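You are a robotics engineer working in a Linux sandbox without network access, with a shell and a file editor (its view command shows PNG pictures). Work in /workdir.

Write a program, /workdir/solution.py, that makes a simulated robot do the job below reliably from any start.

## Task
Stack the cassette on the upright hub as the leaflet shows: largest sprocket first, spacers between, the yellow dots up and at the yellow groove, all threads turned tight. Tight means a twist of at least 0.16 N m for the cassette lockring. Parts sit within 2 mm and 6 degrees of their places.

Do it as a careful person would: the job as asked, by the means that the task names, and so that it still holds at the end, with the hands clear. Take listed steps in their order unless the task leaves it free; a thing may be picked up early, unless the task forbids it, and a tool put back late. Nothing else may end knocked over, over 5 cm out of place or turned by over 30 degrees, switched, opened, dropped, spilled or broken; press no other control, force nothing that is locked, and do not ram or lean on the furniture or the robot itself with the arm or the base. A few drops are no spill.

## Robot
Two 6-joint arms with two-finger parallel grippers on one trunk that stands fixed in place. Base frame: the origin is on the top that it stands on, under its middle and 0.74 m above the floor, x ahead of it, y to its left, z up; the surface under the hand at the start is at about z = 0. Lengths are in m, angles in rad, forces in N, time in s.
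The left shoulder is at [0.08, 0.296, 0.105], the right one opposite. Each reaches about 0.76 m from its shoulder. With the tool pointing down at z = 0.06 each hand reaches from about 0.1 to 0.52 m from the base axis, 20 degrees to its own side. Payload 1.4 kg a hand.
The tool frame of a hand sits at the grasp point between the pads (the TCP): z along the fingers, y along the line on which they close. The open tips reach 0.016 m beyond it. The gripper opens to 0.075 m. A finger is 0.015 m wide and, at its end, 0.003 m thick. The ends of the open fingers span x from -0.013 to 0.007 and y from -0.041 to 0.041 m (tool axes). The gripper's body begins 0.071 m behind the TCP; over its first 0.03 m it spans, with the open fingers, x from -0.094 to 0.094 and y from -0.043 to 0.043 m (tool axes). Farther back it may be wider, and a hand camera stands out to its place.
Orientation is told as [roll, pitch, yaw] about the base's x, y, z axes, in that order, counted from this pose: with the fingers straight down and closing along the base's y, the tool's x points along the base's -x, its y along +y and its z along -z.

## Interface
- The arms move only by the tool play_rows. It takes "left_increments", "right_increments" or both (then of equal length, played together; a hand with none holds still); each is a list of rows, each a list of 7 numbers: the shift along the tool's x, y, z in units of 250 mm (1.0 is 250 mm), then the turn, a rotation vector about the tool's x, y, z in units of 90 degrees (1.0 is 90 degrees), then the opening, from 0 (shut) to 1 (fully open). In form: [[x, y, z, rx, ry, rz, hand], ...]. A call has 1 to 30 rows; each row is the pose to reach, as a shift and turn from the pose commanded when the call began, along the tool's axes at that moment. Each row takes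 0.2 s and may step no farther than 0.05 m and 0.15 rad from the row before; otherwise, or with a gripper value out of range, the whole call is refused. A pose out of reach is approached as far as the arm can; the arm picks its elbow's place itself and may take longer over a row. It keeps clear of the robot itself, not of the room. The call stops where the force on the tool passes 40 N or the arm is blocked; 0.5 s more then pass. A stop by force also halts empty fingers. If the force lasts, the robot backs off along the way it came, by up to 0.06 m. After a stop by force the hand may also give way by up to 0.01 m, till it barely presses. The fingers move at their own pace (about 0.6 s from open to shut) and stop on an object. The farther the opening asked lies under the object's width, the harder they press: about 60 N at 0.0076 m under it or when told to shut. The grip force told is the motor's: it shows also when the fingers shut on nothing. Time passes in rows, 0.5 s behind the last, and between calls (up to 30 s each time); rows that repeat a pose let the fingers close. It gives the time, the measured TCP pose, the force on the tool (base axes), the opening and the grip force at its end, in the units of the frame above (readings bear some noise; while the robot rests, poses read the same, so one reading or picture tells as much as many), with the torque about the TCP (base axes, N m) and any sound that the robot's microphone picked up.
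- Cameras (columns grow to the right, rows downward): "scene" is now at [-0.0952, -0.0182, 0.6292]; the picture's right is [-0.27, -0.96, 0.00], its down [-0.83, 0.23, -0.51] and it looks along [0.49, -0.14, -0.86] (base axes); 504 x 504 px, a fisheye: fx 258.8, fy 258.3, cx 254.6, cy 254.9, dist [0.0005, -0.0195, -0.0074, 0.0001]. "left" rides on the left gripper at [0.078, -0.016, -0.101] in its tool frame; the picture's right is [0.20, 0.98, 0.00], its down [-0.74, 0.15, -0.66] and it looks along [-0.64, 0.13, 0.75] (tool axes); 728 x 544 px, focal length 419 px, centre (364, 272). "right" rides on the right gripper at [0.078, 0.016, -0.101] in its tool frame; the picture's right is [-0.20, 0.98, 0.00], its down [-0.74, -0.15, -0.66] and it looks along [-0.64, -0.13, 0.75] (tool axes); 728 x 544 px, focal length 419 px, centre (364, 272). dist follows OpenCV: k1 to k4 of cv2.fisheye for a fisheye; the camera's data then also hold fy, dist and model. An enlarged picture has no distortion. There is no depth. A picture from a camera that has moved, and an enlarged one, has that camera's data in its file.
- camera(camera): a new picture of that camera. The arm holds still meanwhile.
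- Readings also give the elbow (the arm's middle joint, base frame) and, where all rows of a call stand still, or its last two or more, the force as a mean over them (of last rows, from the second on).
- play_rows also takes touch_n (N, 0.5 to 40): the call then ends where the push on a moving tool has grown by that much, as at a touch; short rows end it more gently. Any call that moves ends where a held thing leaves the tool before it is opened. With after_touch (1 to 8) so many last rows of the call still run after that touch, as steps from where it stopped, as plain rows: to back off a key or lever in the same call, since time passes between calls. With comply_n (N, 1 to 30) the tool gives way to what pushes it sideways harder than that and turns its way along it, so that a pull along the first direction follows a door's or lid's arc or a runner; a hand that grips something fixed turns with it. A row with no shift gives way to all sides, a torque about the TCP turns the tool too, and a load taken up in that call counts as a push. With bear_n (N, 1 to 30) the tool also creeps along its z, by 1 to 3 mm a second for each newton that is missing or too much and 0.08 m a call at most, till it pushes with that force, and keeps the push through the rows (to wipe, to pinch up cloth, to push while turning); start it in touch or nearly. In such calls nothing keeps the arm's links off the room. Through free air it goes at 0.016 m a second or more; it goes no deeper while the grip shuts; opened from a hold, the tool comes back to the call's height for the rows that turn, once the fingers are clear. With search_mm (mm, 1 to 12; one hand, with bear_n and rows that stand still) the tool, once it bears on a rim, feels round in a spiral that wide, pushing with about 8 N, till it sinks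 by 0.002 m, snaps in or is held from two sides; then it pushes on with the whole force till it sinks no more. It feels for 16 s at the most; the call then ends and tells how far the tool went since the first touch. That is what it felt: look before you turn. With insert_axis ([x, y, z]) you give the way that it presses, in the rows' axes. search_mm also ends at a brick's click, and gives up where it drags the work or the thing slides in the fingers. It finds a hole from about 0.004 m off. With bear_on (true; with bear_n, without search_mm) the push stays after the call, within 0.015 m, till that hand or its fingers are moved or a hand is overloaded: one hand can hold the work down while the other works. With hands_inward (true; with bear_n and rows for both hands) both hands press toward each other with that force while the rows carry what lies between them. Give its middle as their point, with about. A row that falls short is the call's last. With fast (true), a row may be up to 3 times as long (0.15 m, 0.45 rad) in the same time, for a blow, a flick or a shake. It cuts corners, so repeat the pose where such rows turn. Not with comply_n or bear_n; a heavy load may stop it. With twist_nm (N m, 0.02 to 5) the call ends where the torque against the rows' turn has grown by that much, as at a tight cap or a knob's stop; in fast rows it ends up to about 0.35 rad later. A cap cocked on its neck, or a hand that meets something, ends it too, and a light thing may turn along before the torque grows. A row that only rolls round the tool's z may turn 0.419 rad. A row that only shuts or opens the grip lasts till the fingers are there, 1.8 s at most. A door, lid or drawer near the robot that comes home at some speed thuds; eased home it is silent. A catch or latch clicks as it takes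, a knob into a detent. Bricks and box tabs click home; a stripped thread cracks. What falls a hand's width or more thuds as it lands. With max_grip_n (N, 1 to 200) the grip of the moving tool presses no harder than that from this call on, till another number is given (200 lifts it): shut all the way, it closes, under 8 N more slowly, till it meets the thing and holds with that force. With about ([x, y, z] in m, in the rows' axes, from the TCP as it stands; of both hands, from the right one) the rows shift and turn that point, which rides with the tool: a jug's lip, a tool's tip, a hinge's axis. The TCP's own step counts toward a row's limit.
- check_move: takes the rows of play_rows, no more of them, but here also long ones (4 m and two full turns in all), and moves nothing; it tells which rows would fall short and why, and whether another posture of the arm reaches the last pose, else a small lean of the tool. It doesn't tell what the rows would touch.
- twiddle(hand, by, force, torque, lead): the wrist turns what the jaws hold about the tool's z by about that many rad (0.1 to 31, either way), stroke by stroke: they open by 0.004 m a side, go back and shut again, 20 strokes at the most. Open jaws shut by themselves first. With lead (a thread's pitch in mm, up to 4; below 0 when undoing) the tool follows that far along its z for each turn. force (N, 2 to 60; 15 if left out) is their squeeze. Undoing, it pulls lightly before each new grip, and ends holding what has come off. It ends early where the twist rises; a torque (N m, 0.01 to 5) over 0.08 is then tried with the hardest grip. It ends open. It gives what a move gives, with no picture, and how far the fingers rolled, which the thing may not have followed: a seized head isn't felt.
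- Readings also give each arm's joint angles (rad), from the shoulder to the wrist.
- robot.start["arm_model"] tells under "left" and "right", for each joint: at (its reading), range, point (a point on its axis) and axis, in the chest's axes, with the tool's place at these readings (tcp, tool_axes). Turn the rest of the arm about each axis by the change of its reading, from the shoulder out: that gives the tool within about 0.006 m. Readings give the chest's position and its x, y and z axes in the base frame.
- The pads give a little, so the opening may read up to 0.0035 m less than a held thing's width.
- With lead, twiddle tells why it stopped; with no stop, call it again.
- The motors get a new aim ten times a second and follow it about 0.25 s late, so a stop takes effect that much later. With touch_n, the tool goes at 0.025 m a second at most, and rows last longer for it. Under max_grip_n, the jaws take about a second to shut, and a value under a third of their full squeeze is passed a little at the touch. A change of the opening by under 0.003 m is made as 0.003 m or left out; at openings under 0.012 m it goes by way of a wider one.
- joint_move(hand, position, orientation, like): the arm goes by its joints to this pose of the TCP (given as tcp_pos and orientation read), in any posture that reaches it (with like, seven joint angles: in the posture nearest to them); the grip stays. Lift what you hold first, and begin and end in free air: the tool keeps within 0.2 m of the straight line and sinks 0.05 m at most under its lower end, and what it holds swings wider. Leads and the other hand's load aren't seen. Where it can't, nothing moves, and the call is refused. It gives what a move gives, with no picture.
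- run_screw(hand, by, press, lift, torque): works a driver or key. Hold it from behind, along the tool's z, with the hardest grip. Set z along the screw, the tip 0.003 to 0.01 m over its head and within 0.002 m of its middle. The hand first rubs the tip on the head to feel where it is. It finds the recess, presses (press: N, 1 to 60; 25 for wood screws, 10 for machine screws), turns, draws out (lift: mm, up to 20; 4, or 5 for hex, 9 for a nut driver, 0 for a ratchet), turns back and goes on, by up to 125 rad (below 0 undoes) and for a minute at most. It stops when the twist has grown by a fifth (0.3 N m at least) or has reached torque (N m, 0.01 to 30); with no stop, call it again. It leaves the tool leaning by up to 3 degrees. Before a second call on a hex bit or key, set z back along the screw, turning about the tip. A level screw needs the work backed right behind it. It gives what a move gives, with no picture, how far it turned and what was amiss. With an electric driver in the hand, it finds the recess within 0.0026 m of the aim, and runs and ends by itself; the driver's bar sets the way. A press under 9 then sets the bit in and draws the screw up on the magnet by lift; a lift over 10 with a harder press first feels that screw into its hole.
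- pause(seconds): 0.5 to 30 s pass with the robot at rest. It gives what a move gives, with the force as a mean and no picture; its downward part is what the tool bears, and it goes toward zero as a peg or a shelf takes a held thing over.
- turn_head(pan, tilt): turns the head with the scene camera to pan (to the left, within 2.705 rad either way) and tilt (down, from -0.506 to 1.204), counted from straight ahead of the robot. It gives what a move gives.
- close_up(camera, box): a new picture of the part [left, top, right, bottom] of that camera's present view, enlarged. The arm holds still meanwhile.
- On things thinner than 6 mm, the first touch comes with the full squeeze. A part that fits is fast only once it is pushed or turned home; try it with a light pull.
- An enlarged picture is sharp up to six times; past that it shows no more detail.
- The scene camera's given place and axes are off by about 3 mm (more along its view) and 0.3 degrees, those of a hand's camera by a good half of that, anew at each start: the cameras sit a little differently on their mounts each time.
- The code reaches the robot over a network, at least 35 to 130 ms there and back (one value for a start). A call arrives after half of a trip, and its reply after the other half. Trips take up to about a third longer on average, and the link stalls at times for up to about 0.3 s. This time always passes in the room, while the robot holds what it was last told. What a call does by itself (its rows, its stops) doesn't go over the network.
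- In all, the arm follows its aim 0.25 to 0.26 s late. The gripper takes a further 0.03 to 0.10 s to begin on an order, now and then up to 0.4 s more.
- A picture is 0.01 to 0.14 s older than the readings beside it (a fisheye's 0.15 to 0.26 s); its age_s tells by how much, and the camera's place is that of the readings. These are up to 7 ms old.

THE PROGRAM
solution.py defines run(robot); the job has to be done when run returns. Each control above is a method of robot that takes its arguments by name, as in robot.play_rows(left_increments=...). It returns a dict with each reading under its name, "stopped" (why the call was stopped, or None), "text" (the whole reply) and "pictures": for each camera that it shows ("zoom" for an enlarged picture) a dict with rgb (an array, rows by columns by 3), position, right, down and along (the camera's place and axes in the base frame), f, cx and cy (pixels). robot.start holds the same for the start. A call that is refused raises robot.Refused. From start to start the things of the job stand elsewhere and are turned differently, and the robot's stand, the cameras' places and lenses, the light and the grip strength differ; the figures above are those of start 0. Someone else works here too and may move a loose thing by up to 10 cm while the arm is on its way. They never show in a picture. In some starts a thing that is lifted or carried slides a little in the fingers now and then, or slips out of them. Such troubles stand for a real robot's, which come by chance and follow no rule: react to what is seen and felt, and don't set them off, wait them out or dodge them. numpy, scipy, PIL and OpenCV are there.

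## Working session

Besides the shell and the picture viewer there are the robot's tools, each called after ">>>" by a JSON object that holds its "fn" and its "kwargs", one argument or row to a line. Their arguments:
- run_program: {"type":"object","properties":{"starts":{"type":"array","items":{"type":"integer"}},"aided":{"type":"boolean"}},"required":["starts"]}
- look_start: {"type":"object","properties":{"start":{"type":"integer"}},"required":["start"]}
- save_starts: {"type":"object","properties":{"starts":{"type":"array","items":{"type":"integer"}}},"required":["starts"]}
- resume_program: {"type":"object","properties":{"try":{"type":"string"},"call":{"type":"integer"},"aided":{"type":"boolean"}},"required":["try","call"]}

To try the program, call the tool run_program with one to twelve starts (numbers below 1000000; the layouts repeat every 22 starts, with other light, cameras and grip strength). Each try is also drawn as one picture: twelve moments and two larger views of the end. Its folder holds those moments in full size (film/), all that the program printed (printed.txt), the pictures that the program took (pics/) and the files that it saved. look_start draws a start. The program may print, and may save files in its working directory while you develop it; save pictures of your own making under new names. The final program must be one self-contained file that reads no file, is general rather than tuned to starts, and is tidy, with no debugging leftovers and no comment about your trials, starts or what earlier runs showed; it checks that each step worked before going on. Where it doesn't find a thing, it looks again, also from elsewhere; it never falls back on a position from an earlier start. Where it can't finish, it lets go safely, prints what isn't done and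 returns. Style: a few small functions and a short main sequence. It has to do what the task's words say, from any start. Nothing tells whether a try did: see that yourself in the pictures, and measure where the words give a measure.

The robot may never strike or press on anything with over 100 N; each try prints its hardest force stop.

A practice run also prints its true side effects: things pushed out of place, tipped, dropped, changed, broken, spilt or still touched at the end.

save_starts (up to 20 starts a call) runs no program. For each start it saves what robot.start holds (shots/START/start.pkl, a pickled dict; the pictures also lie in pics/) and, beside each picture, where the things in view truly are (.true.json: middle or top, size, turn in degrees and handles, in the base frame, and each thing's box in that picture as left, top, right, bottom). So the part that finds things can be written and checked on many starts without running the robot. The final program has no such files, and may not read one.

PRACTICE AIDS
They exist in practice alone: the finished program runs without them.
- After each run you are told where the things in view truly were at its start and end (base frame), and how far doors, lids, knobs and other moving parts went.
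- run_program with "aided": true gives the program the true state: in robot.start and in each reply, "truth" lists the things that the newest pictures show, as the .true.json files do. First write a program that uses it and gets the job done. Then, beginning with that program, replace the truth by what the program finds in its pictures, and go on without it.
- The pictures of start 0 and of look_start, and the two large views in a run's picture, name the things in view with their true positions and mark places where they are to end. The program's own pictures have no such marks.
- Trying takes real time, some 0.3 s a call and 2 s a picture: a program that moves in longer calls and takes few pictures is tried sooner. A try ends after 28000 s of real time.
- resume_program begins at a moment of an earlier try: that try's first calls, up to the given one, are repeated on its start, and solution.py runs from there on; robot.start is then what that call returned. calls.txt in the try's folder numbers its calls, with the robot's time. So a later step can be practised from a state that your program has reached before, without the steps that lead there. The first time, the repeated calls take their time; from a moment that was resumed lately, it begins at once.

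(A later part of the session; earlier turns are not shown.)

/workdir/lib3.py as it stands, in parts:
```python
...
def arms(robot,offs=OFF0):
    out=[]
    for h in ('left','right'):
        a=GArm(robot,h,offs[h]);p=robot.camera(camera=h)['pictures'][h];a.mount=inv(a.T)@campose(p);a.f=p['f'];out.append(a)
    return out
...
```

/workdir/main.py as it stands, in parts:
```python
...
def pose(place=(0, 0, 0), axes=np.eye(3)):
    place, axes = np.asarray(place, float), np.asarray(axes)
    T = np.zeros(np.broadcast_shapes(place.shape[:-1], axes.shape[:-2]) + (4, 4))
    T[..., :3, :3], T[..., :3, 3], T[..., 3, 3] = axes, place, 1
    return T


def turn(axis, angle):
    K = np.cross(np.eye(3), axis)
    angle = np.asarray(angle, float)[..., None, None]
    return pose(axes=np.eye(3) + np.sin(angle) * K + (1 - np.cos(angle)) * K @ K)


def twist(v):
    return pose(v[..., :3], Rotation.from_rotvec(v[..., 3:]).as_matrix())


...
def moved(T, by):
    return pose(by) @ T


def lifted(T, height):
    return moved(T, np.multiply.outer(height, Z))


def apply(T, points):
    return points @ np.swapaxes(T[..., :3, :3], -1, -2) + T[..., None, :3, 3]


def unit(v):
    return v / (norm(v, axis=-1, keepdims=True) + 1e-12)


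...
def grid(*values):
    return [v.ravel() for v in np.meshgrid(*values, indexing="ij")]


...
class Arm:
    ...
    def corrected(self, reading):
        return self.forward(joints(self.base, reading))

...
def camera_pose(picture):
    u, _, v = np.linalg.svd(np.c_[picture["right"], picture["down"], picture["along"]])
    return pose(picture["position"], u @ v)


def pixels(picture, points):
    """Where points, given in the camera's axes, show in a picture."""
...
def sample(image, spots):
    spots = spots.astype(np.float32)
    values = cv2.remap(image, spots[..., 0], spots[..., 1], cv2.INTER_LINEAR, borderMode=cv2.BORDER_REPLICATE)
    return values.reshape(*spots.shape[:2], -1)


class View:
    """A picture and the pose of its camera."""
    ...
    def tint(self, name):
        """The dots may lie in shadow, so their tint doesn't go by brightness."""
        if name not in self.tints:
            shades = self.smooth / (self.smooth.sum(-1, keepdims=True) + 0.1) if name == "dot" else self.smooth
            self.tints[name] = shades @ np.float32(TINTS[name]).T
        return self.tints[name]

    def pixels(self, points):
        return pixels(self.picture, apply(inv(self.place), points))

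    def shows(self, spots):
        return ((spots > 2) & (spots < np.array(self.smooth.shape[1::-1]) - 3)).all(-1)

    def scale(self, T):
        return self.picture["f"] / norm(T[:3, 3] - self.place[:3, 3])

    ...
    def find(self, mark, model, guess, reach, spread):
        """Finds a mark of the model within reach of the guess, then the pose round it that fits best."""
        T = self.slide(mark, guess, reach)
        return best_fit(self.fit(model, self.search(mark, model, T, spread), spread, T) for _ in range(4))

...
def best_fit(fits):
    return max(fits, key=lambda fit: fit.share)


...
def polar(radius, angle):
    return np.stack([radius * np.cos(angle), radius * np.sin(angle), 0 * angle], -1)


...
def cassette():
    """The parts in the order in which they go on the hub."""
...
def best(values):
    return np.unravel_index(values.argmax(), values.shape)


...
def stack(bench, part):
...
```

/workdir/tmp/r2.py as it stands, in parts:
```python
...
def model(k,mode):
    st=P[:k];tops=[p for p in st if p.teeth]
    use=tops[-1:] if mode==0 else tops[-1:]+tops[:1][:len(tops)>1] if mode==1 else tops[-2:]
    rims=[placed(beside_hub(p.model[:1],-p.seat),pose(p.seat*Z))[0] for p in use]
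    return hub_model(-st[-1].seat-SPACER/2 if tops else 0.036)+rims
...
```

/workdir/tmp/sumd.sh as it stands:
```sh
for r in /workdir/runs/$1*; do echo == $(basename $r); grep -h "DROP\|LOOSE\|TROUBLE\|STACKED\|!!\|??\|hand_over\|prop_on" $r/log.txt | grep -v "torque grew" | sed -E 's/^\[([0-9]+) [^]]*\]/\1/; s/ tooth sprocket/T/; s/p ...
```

```bash
cd /workdir; bash tmp/sumd.sh 079 130 | awk '{k=$0; sub(/^[0-9]+ /,"",k); if(seen[r k]++<2) print; if($1=="==") r=$2}' | grep -v "LOOSE None.*dot True (\[" | head -120
```

```text
== 079_start462
47 DROP the 36T row 3 of 37 [479.6 251.7 191.4] [  -3.4 -110.1   -9.7]
48   !! play_rows None ['heard: thud']
70 LOOSE (([557., 209.,   8.]), 6) dot True ([0.567, 0.205, 0.008], 5)
91 hand_over left w 74.9 0.1
113 STACKED the 36T [ 0.  -0.2 -0.1] [-0.1 -0.1  0.2]
122 DROP spacer 1 row 0 of 11 [ 346.8 -110.7   54.2] [  0.9   0.  155.3]
146 LOOSE (([ 422., -283.,   28.]), 48) dot True None
175 STACKED spacer 1 [ 0.  -0.   0.8] [ 0.1  0.4 -0. ]
189 DROP the 32T row 2 of 32 [451.  277.9 133.4] [  -3.7 -102.   -10. ]
212 LOOSE (([515., 263.,  20.]), 17) dot True ([0.524, 0.26, 0.02], 16)
243 hand_over left w 68.6 0.0
266 STACKED the 32T [-0.2  1.   2. ] [ 1.6  1.2 -0.6]
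== 079_start463
58 DROP the 36T row 6 of 28 [327.  -18.8 226.5] [ 61.  -87.  -90.2]
59   !! play_rows None ['heard: thud']
101   ?? trouble ('the 36T is not seen in the rack',) ['spot_racked', 'fetch_racked', 'fetch', 'fetch']
149   ?? trouble ('the 36T is not seen in the rack',) ['spot_racked', 'fetch_racked', 'fetch', 'fetch']
531 TROUBLE Trouble('the 36T is not seen in the rack') [('stack', 1825), ('fetch', 9), ('fetch', 1777), ('fetch_racked', 1285), ('
== 079_start466
117 DROP the 36T row 1 of 40 [380.3 -44.4 143.5] [-78.9 -64.2  28.4]
156   ?? trouble ('the 36T is not seen in the rack',) ['spot_racked', 'fetch_racked', 'fetch', 'fetch']
202   ?? trouble ('the 36T is not seen in the rack',) ['spot_racked', 'fetch_racked', 'fetch', 'fetch']
575 TROUBLE Trouble('the 36T is not seen in the rack') [('stack', 1825), ('fetch', 9), ('fetch', 1777), ('fetch_racked', 1285), ('
== 079_start467
60 DROP the 36T row 5 of 30 [468.6 156.4 158.7] [  -3.3 -115.2   57.5]
83 LOOSE (([539., 200.,   1.]), 0) dot True ([0.539, 0.201, 0.001], 0)
91   !!  row 2 (left hand): the held thing left the tool
91   ?? trouble ('the left arm was held up',) ['follow', 'prop_on_rack', 'fetch_flat']
120 LOOSE (([539., 199.,   1.]), 0) dot True ([0.539, 0.2, 0.001], 0)
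128   !!  row 2 (left hand): the held thing left the tool
128   ?? trouble ('the left arm was held up',) ['follow', 'prop_on_rack', 'fetch_flat']
157 LOOSE (([542., 200.,   1.]), 0) dot True ([0.542, 0.201, 0.001], 0)
168 prop_on_rack left w 67.2 0.1
168   ?? trouble ('the 36T lies too flat for a firm grip',) ['fetch_flat', 'fetch', 'fetch']
196 LOOSE (([501., 183.,  16.]), 168) dot False ([0.501, 0.184, 0.016], 12)
230 hand_over left w 75.0 0.1
243 hand_over right w 21.0 0.0
264 STACKED the 36T [ 0.  -0.  -0.2] [ 0.1  0.1 -0.4]
273 DROP spacer 1 row 0 of 11 [ 288.5 -242.2   56. ] [  1.1  -0.  145.1]
296 LOOSE (([357., 197.,  17.]), 49) dot True None
296   ?? trouble ('no hand can pick up spacer 1',) ['plan_edge_grip', 'hover_over', 'fetch_flat']
323 LOOSE (([ 292., -249.,   24.]), 34) dot True None
356 STACKED spacer 1 [0.  0.2 0.4] [-0.2 -0.2  0. ]
380 DROP the 32T row 4 of 30 [438.4 188.2 186.1] [  -1.8 -113.4   59.4]
381   !! play_rows None ['heard: thud']
422   ?? trouble ('the 32T is not seen in the rack',) ['spot_racked', 'fetch_racked', 'fetch', 'fetch']
470   ?? trouble ('the 32T is not seen in the rack',) ['spot_racked', 'fetch_racked', 'fetch', 'fetch']
845 TROUBLE Trouble('the 32T is not seen in the rack') [('stack', 1825), ('fetch', 9), ('fetch', 1777), ('fetch_racked', 1285), ('
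== 079_start469
59 DROP the 36T row 4 of 27 [471.   17.3 214.9] [ -37.  -109.3   61.6]
60   !! play_rows None ['heard: thud']
82 LOOSE (([538.,  71.,   1.]), 0) dot True ([0.54, 0.067, 0.001], 0)
92 prop_on_rack left w 66.2 0.0
92   ?? trouble ('the 36T lies too flat for a firm grip',) ['fetch_flat', 'fetch', 'fetch']
122 LOOSE (([483.,  71.,  16.]), 168) dot False ([0.485, 0.067, 0.016], 12)
142 hand_over left w 74.9 0.0
157 hand_over right w 21.2 0.1
159   !! ['left hand out of reach, approached as far as the arm can: row 7 (row 7: the arm would meet the other arm; short by 0.01
160   ?? trouble ('the left arm was held up',) ['follow', 'travel', 'put_on_pinched', 'put_on']
187 STACKED the 36T [-0.  -0.1  0.1] [0.  0.1 0.3]
195 DROP spacer 1 row 0 of 11 [ 268.5 -344.4   54.2] [  0.4  -0.3 127.3]
235 LOOSE None dot True None
262 STACKED spacer 1 [-0.  -0.1  0.2] [0.3 0.2 0. ]
286 DROP the 32T row 8 of 25 [422.8 -55.4 291.6] [ -29.5 -108.7   92.9]
287   !! play_rows None ['heard: thud']
309 LOOSE (([ 377., -101.,    6.]), 175) dot False ([0.379, -0.105, 0.006], 175)
309   ?? trouble ('no hand can pick up the 32T',) ['plan_edge_grip', 'hover_over', 'fetch_flat']
336 LOOSE (([ 377., -101.,    6.]), 175) dot False ([0.379, -0.105, 0.006], 175)
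336   ?? trouble ('no hand can pick up the 32T',) ['plan_edge_grip', 'hover_over', 'fetch_flat']
544 TROUBLE Trouble('no hand can pick up the 32T') [('stack', 1825), ('fetch', 9), ('fetch', 1777), ('fetch_flat', 1352), ('hover_
== 079_start470
56 DROP the 36T row 1 of 28 [416.5 187.  138.5] [ -2.3 -99.8  56.5]
98   ?? trouble ('the 36T is not seen in the rack',) ['spot_racked', 'fetch_racked', 'fetch', 'fetch']
146   ?? trouble ('the 36T is not seen in the rack',) ['spot_racked', 'fetch_racked', 'fetch', 'fetch']
526 TROUBLE Trouble('the 36T is not seen in the rack') [('stack', 1825), ('fetch', 9), ('fetch', 1777), ('fetch_racked', 1285), ('
== 079_start472
58 DROP the 36T row 4 of 29 [377.6  44.8 178.1] [ -23.3 -110.3   50.3]
59   !! play_rows None ['heard: thud']
96 LOOSE (([333.,  29.,  52.]), 137) dot False ([0.33, 0.03, 0.051], 138)
98   ?? trouble ('the 36T is not seen in its place',) ['spot_flat', 'hover_over', 'fetch_flat']
143 LOOSE None dot False ([0.33, 0.03, 0.051], 138)
146   ?? trouble ('the 36T is not seen in the rack',) ['spot_racked', 'fetch_racked', 'fetch', 'fetch']
191 LOOSE (([332.,  29.,  51.]), 138) dot False ([0.33, 0.03, 0.051], 138)
193   ?? trouble ('the 36T is not seen in its place',) ['spot_flat', 'hover_over', 'fetch_flat']
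238 LOOSE (([333.,  29.,  51.]), 138) dot False ([0.33, 0.03, 0.051], 138)
286 LOOSE None dot False ([0.33, 0.03, 0.051], 138)
288   ?? trouble ('the 36T is not seen in the rack',) ['spot_racked', 'fetch_racked', 'fetch', 'fetch']
427 LOOSE (([332.,  29.,  52.]), 137) dot False ([0.33, 0.03, 0.051], 138)
524 LOOSE (([333.,  29.,  52.]), 137) dot False ([0.33, 0.03, 0.051], 138)
527 TROUBLE Trouble('the 36T is not seen in its place') [('stack', 1825), ('fetch', 9), ('fetch', 1777), ('fetch_flat', 1352), ('h
== 079_start476
57 DROP the 36T row 4 of 33 [379.4 168.6 129.5] [-20.2 -94.5  57.7]
80 LOOSE (([243., 176.,  56.]), 133) dot False ([0.249, 0.178, 0.055], 133)
105 hand_over left w 74.7 0.1
107   !! ['right hand out of reach, approached as far as the arm can: row 9 (row 9: the arm would meet the other arm; short by 0.0
108   ?? trouble ('the right arm was held up',) ['follow', 'travel', 'put_on_pinched', 'put_on']
109   !! ['left hand out of reach, approached as far as the arm can: row 1 (row 1: the arm would meet the other arm; short by 0.04
109   ?? trouble ('the left arm was held up',) ['follow', 'travel', 'park', 'lift_off']
109 TROUBLE Trouble('the left arm was held up') [('stack', 1826), ('put_on', 1797), ('lift_off', 1765), ('park', 415), ('travel', 
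112   ?? trouble ('the right arm finds no free way',) ['route', 'travel', 'put_back', 'give_up', 'run', '<module>']
```

```bash
cd /workdir && cat > tmp/drops2.py <<'E'
import sys; sys.path.insert(0,'/workdir')
import main,pickle,glob,json,re,ast
from main import *
np.set_printoptions(precision=2,suppress=True,linewidth=200)
def pics(run,lo,hi):
    """(call, picture) of the pictures taken in calls lo..hi"""
    out=[]
    for f in sorted(glob.glob(f'/workdir/runs/{run}/pics/*.json')):
        if 'true' in f: continue
        out.append(f)
    return out
E
ls runs/079_start466/pics | sed -n 1,400p | tr '\n' ' ' | cut -c1-1500; echo; sed -n 115,160p runs/079_start466/calls.txt | awk '{printf "%s:%s ",$1,$4}'; echo; cat runs/079_start466/pics/$(ls runs/079_start466/pics | grep zoom.json | sed -n 20p) | cut -c1-600; grep -h "LOOSE None" runs/079_start4{63,66,67,70}/log.txt | sort -u -k4 | cut -c1-100
```

```text
000_left.json 000_left.png 000_right.json 000_right.png 000_scene.json 000_scene.png 001_left.json 001_left.png 003_left.json 003_left.png 004_right.json 004_right.png 007_right.json 007_right.png 014_scene.json 014_scene.png 015_zoom.json 015_zoom.png 016_right.json 016_right.png 020_zoom.json 020_zoom.png 023_zoom.json 023_zoom.png 026_zoom.json 026_zoom.png 030_left.json 030_left.png 034_zoom.json 034_zoom.png 036_zoom.json 036_zoom.png 039_zoom.json 039_zoom.png 046_zoom.json 046_zoom.png 060_zoom.json 060_zoom.png 073_zoom.json 073_zoom.png 086_zoom.json 086_zoom.png 098_zoom.json 098_zoom.png 111_zoom.json 111_zoom.png 126_zoom.json 126_zoom.png 145_zoom.json 145_zoom.png 146_zoom.json 146_zoom.png 148_zoom.json 148_zoom.png 149_zoom.json 149_zoom.png 150_zoom.json 150_zoom.png 151_zoom.json 151_zoom.png 152_zoom.json 152_zoom.png 153_zoom.json 153_zoom.png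 154_zoom.json 154_zoom.png 155_zoom.json 155_zoom.png 156_zoom.json 156_zoom.png 157_zoom.json 157_zoom.png 158_zoom.json 158_zoom.png 159_zoom.json 159_zoom.png 160_zoom.json 160_zoom.png 161_zoom.json 161_zoom.png 162_zoom.json 162_zoom.png 163_zoom.json 163_zoom.png 164_zoom.json 164_zoom.png 165_zoom.json 165_zoom.png 166_zoom.json 166_zoom.png 169_left.json 169_left.png 173_right.json 173_right.png 178_left.json 178_left.png 183_right.json 183_right.png 187_zoom.json 187_zoom.png 196_scene.json 196_scene.png 197_zoom.json 197_zoom.png 198_zoom.json 198_zoom.png 199_zoom.json 199_zoom.png 200_zoom.json 200_zoom.p

115:play_rows 116:play_rows 117:play_rows 118:play_rows 119:play_rows 120:close_up 121:close_up 122:close_up 123:close_up 124:close_up 125:close_up 126:close_up 127:close_up 128:close_up 129:close_up 130:close_up 131:close_up 132:close_up 133:close_up 134:close_up 135:close_up 136:close_up 137:close_up 138:close_up 139:close_up 140:close_up 141:play_rows 142:camera 143:play_rows 144:play_rows 145:camera 146:play_rows 147:play_rows 148:play_rows 149:camera 150:play_rows 151:play_rows 152:play_rows 153:camera 154:play_rows 155:play_rows 156:close_up 157:play_rows 158:play_rows 159:play_rows 160:play_rows 
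{"position": [-0.0935, -0.0207, 0.6318], "right": [-0.2967, -0.955, 0.0], "down": [-0.8039, 0.2498, -0.5397], "along": [0.5154, -0.1601, -0.8419], "f": 631.6, "cx": 675.1, "cy": -31.5, "age_s": 0.212}
[98 225s 262r] LOOSE None dot True ([0.28, 0.045, 0.063], 123)
[154 307s 343r] LOOSE None dot True ([0.384, -0.039, 0.065], 120)
[419 673s 909r] LOOSE None dot True ([0.414, 0.091, 0.042], 142)
[95 211s 236r] LOOSE None dot True ([0.42, 0.146, 0.067], 116)
```

```bash
cd /workdir && cat > tmp/drops2.py <<'E'
import sys; sys.path.insert(0,'/workdir')
import main,pickle,glob,json,re,ast
from main import *
np.set_printoptions(precision=2,suppress=True,linewidth=200)
def load(f):
    p=json.load(open(f));p['rgb']=cv2.imread(f[:-4]+'png')[...,::-1].copy();return p
def search(run,call):
    """bench, head views and hand views of the search that ended at that call"""
    d=f'/workdir/runs/{run}';n,p,b,ex=pickle.load(open(f'{d}/ck_l{call}.pkl','rb'))
    for x,q in zip(b.parts,cassette()): x.model,x.mark,x.rim=q.model,q.mark,q.rim
    calls=[(int(l.split()[0]),l.split()[3]) for l in open(f'{d}/calls.txt') if l.split()[3] in('camera','close_up')]
    fs=[f for f in sorted(glob.glob(f'{d}/pics/*.json'),key=lambda f:int(f.split('/')[-1].split('_')[0])) if 'true' not in f and '/000_' not in f]
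    assert len(fs)==len(calls),(len(fs),len(calls))
    seq=[(k,f) for (c,k),f in zip(calls,fs) if c<=call];hand=[]
    while seq[-1][0]=='camera': hand.insert(0,seq.pop()[1])
    head=[View(load(f)) for _,f in seq[-21:]];hands=[]
    for f in hand:
        p=load(f);arm=b.arms['right' in f];cam=camera_pose(p);nominal=inv(arm.mount)
        reading=cam@inv(camera_pose(arm.picture))@arm_read(arm,run)
        hands.append(View(p,arm.corrected(reading)@arm.mount))
    return b,head,hands
def arm_read(arm,run):
    s=arm.side;M=pose((0.078,-0.016*s,-0.101),arm.mount[:3,:3]);return camera_pose(arm.picture)@inv(M)
CASES=[('079_start463',98,36,[0.28,0.045,0.063],123),('079_start466',154,36,[0.384,-0.039,0.065],120),('079_start467',419,32,[0.414,0.091,0.042],142),('079_start470',95,36,[0.42,0.146,0.067],116),('079_start472',96,36,[0.33,0.03,0.051],138)]
if __name__=='__main__':
    rows=[]
    for run,call,teeth,c,tilt in CASES:
        b,head,hands=search(run,call);c=np.array(c);row=[]
        v=min(head,key=lambda v:norm(v.pixels(c[None])[0]-252))
        for v in [v]+hands+hands[:1]*(4-len(hands)):
            u=v.pixels(c[None])[0];s=int(0.22*v.scale(pose(c)))
            row.append(cv2.resize(cv2.getRectSubPix(v.picture['rgb'],(s,s),tuple(map(float,u.clip(0,540))))[...,::-1].copy(),(260,260),interpolation=cv2.INTER_AREA))
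        rows.append(np.hstack(row))
    cv2.imwrite('/workdir/tmp/a.png',np.vstack(rows))
E
python3 tmp/drops2.py
```

```text
(no output)
```

View /workdir/tmp/a.png

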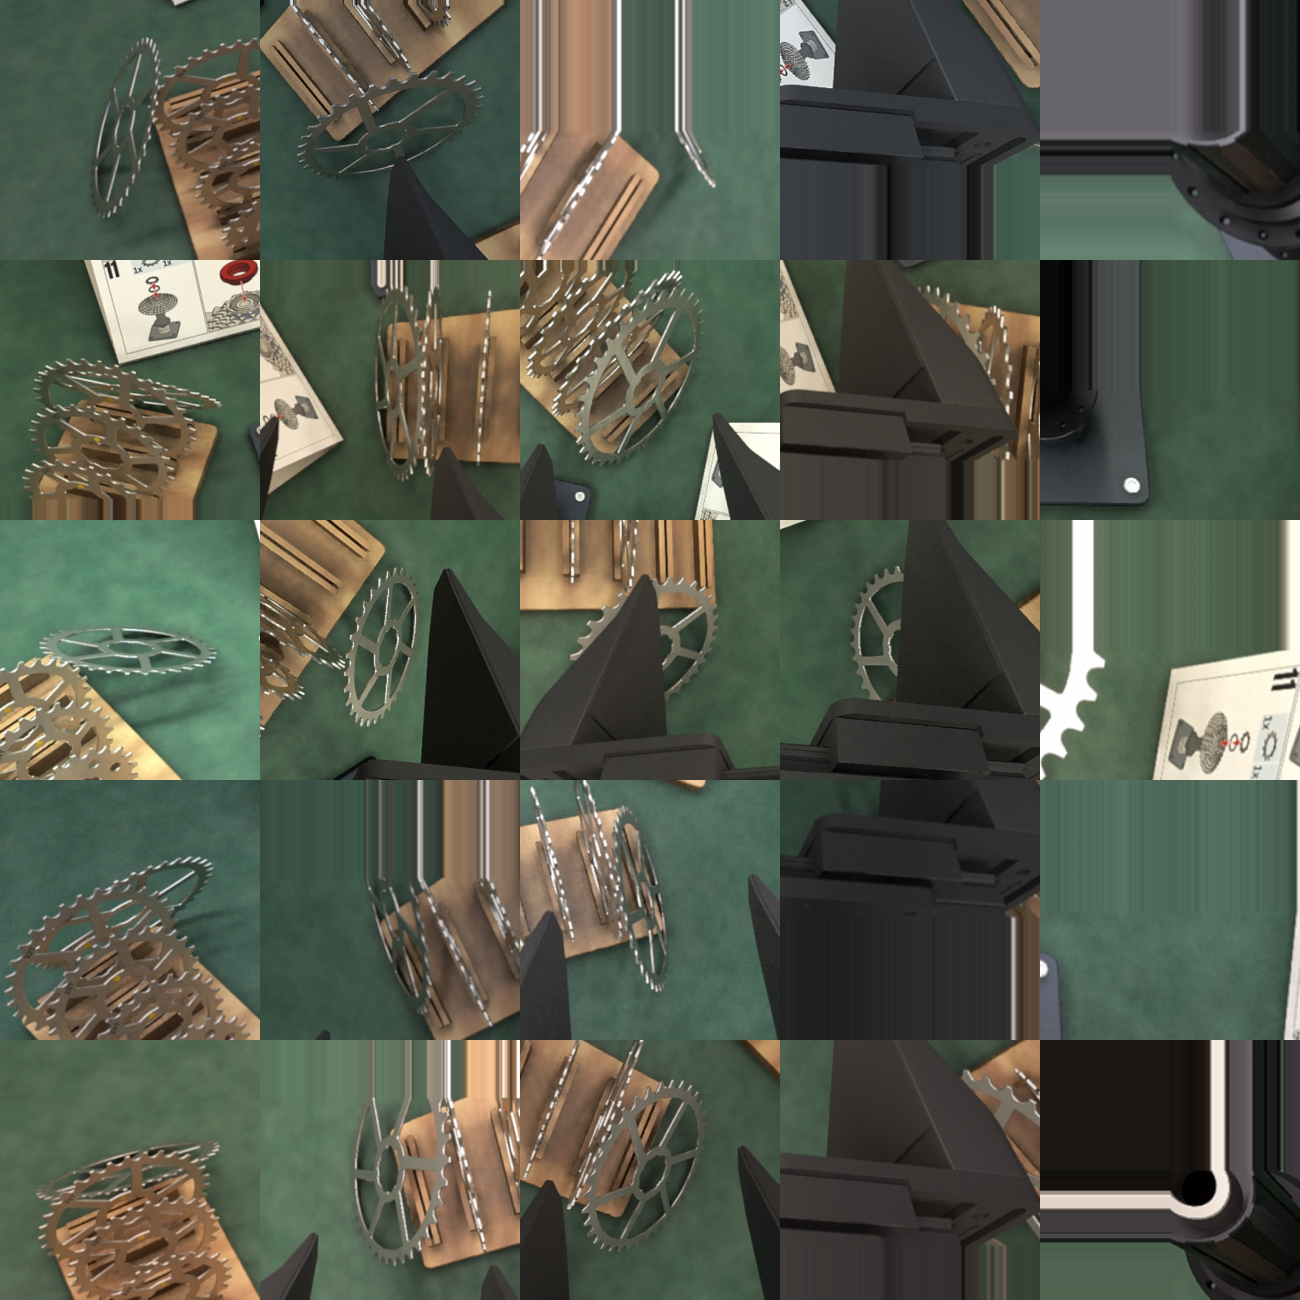

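```bash
cd /workdir && grep -h "best_sighting\|<listcomp>" runs/079_start462/log.txt runs/079_start467/log.txt | awk '{print $1,$7,$(NF-2),$(NF-1),$NF}' | grep "^\[146\|^\[296\|^\[323" | head -20; cat > tmp/t_steep.py <<'E'
from drops2 import *
import time
def resting_poses(part, place):
    count = np.arange(int(sys.argv[2]))
    tilts = 1.4 * (count / len(count)) ** 0.6
    return lifted(pose(place*(1,1,0)), part.radius * np.sin(tilts)+0.004) @ twist(np.c_[0 * polar(1, tilts), polar(tilts, 2.4 * count)])
def likely_poses(view, part, place, step):
    span, eye = np.arange(-64, 64) * SEARCH_CELL, view.place[:3, 3]
    shifts = np.stack(np.meshgrid(span, span, 0, indexing="ij"), -1)[:, :, 0]
    spots, around = view.pixels(place + shifts), np.arange(0, 2 * np.pi, 0.002 / part.radius)
    shade = sample(view.tint("light" if part.teeth else part.model[0][0]), spots)[..., 0]
    ripple = shade - ndimage.gaussian_filter(shade, 2)
    spectrum = fft.fft2(view.shows(spots) * ripple / (ndimage.gaussian_filter(abs(ripple), 2) + 0.015))
    near = abs(shifts).max(-1) < step*0.55
    poses=resting_poses(part, place)
    poses=poses[abs((poses[:,:3,2]*unit(eye-place)).sum(1))>0.35]
    for T in poses:
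        sight, rim = apply(T, polar(0.96 * part.radius - 0.0005, around)) - eye, np.zeros(shade.shape, np.complex64)
        cells = np.rint((eye + sight * (place[2]-eye[2]) / sight[:, 2:] - place)[:, :2] / SEARCH_CELL).astype(int)
        np.add.at(rim, tuple(cells.T % len(span)), np.exp(-1j * part.teeth * (around - np.pi / 2)))
        match = fft.ifft2(spectrum * fft.fft2(rim).conj()) * near
        cell = best(abs(match) if part.teeth else match.real)
        yield abs(match[cell])/len(around), moved(T, shifts[cell] * (eye[2] - T[2, 3]) / (eye[2]-place[2])) @ turn(Z, np.angle(match[cell]) / max(part.teeth, 1))
step=float(sys.argv[1])
for run,call,teeth,c,tilt in CASES:
    b,head,hands=search(run,call);c=np.array(c);part=b.parts[2*TEETH.index(teeth)]
    for i,v in enumerate([min(head,key=lambda v:norm(v.pixels(c[None])[0]-252))]+hands[:2]):
        t0=time.time();G=np.stack(grid(np.arange(0.1,0.6,step),np.arange(-0.68,0.56,step),0.5*part.radius),-1);G=G[norm((G-c)[:,:2],axis=1)<0.1]
        found=sorted((x for p in G for x in likely_poses(v,part,p,step)),key=lambda x:-x[0]);t1=time.time()
        rank=[k for k,(s,T) in enumerate(found[:300]) if norm(T[:3,3]-c)<0.02 and abs(np.degrees(np.arccos(T[2,2]))-180+tilt)<10][:1]
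        fits=[v.find(part.rim,part.rim,T,0.004,[0.006]*3+[0.08,0.08,0.02]) for _,T in found[:3]];f=best_fit(fits)
        print(run[-3:],i,'top',round(found[0][0],2),'true rank',rank,[round(found[k][0],2) for k in rank],'share',round(f.share,2),((f.place[:3,3]-c)*1000).round(),round(np.degrees(np.arccos(f.place[2,2]))),180-tilt,round(t1-t0,1))
E
cd tmp; (python3 t_steep.py 0.05 900 > o0 2>&1 & python3 t_steep.py 0.09 900 > o1 2>&1; wait); cat o0; echo; cat o1
```

```text
[146 0.6 436.2 -289.9 11.8]
[146 0.39 -370.3 15. ]
[146 0.34 391.7 -290.3 14.7]
[146 0.47 [448.4 -96. 15.6]
[146 0.44 441.7 -215.3 12.9]
[146 0.34 442.7 -165.7 17.3]
[296 0.44 [414.5 352. 14.4]
[296 0.38 410.5 -418.3 15.2]
[296 0.44 [412.4 353.8 15.3]
[296 0.39 416.8 -491.3 11.5]
[296 0.59 [357. 196.5 16.8]
[296 0.42 [412.2 355.4 14.5]
[323 1.0 300.1 -254.2 11.8]
[323 0.42 [415.4 351.5 14.4]
[323 0.5 -461.1 14. ]
[323 0.39 -414.4 14. ]
[323 0.43 [410.7 356. 15.7]
[323 0.48 [412.3 353.8 14.7]
463 0 top 0.25 true rank [83] [np.float32(0.2)] share 0.32 [  9. -73. -21.] 45 57 2.8
463 1 top 0.25 true rank [0] [np.float32(0.25)] share 0.44 [ 5.  4. -4.] 59 57 3.3
463 2 top 0.2 true rank [] [] share 0.22 [ 16. -57.  20.] 81 57 3.3
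466 0 top 0.27 true rank [63] [np.float32(0.22)] share 0.36 [ 11.  15. -29.] 37 60 2.9
466 1 top 0.25 true rank [72] [np.float32(0.2)] share 0.25 [-65.  -1. -12.] 57 60 3.5
466 2 top 0.3 true rank [0] [np.float32(0.3)] share 0.47 [-5.  0. -0.] 63 60 3.3
467 0 top 0.29 true rank [] [] share 0.38 [-13. 102. -41.] 7 38 2.9
467 1 top 0.35 true rank [0] [np.float32(0.35)] share 0.56 [-0.  2. -2.] 39 38 3.0
467 2 top 0.26 true rank [1] [np.float32(0.26)] share 0.4 [ 6.  6. -7.] 35 38 3.5
470 0 top 0.29 true rank [94] [np.float32(0.21)] share 0.39 [-55.  12.   8.] 90 64 2.8
470 1 top 0.2 true rank [225] [np.float32(0.15)] share 0.28 [-81.  39.   4.] 69 64 3.1
470 2 top 0.27 true rank [] [] share 0.35 [-100.    0.   -8.] 53 64 3.2
472 0 top 0.29 true rank [] [] share 0.41 [-16.  13. -23.] 25 42 3.2
472 1 top 0.25 true rank [2] [np.float32(0.23)] share 0.39 [ 1. -1. -6.] 44 42 3.9
472 2 top 0.27 true rank [0] [np.float32(0.27)] share 0.63 [ 3. -2.  2.] 43 42 3.9

463 0 top 0.25 true rank [85] [np.float32(0.2)] share 0.35 [ 19. -27. -40.] 46 57 1.2
463 1 top 0.24 true rank [1] [np.float32(0.23)] share 0.48 [ 7.  4. -5.] 58 57 1.2
463 2 top 0.21 true rank [] [] share 0.26 [-17. -92. -51.] 42 57 1.2
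466 0 top 0.26 true rank [208] [np.float32(0.19)] share 0.36 [ 14.  14. -35.] 37 60 0.6
466 1 top 0.24 true rank [39] [np.float32(0.2)] share 0.31 [-53.  13. -29.] 42 60 0.8
466 2 top 0.28 true rank [0] [np.float32(0.28)] share 0.43 [-6.  0.  7.] 63 60 0.7
467 0 top 0.28 true rank [] [] share 0.37 [-21.  75. -11.] 24 38 0.8
467 1 top 0.34 true rank [0] [np.float32(0.34)] share 0.45 [-1.  2. -4.] 41 38 0.9
467 2 top 0.26 true rank [3] [np.float32(0.25)] share 0.31 [-87.  72.  13.] 35 38 1.0
470 0 top 0.27 true rank [98] [np.float32(0.21)] share 0.36 [-23.  33. -32.] 7 64 0.9
470 1 top 0.2 true rank [] [] share 0.29 [-73.  24. -61.] 24 64 1.2
470 2 top 0.24 true rank [] [] share 0.36 [-51.   7. -37.] 34 64 1.1
472 0 top 0.27 true rank [51] [np.float32(0.21)] share 0.43 [ -8.  13. -34.] 24 42 1.3
472 1 top 0.25 true rank [0] [np.float32(0.25)] share 0.31 [-2. -1. -1.] 45 42 0.9
472 2 top 0.26 true rank [0] [np.float32(0.26)] share 0.4 [ 2.  1. -8.] 44 42 1.1
```

```bash
cd /workdir && ls && wc -l src/*.py
```

```text
__pycache__
build.py
dev.py
fake.py
lib0.py
lib1.py
lib2.py
lib3.py
lib4.py
main.py
models.py
pics
runs
see.py
sheet.py
shots
solution.py
src
start0
tmp
vis1.py
  169 src/a_geo.py
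  274 src/b_arm.py
  148 src/c_see.py
  213 src/d_models.py
   70 src/e_survey.py
   77 src/f_bench.py
  199 src/g_plan.py
  216 src/h_rack.py
  238 src/i_hub.py
  132 src/j_loose.py
  132 src/k_job.py
 1868 total
```

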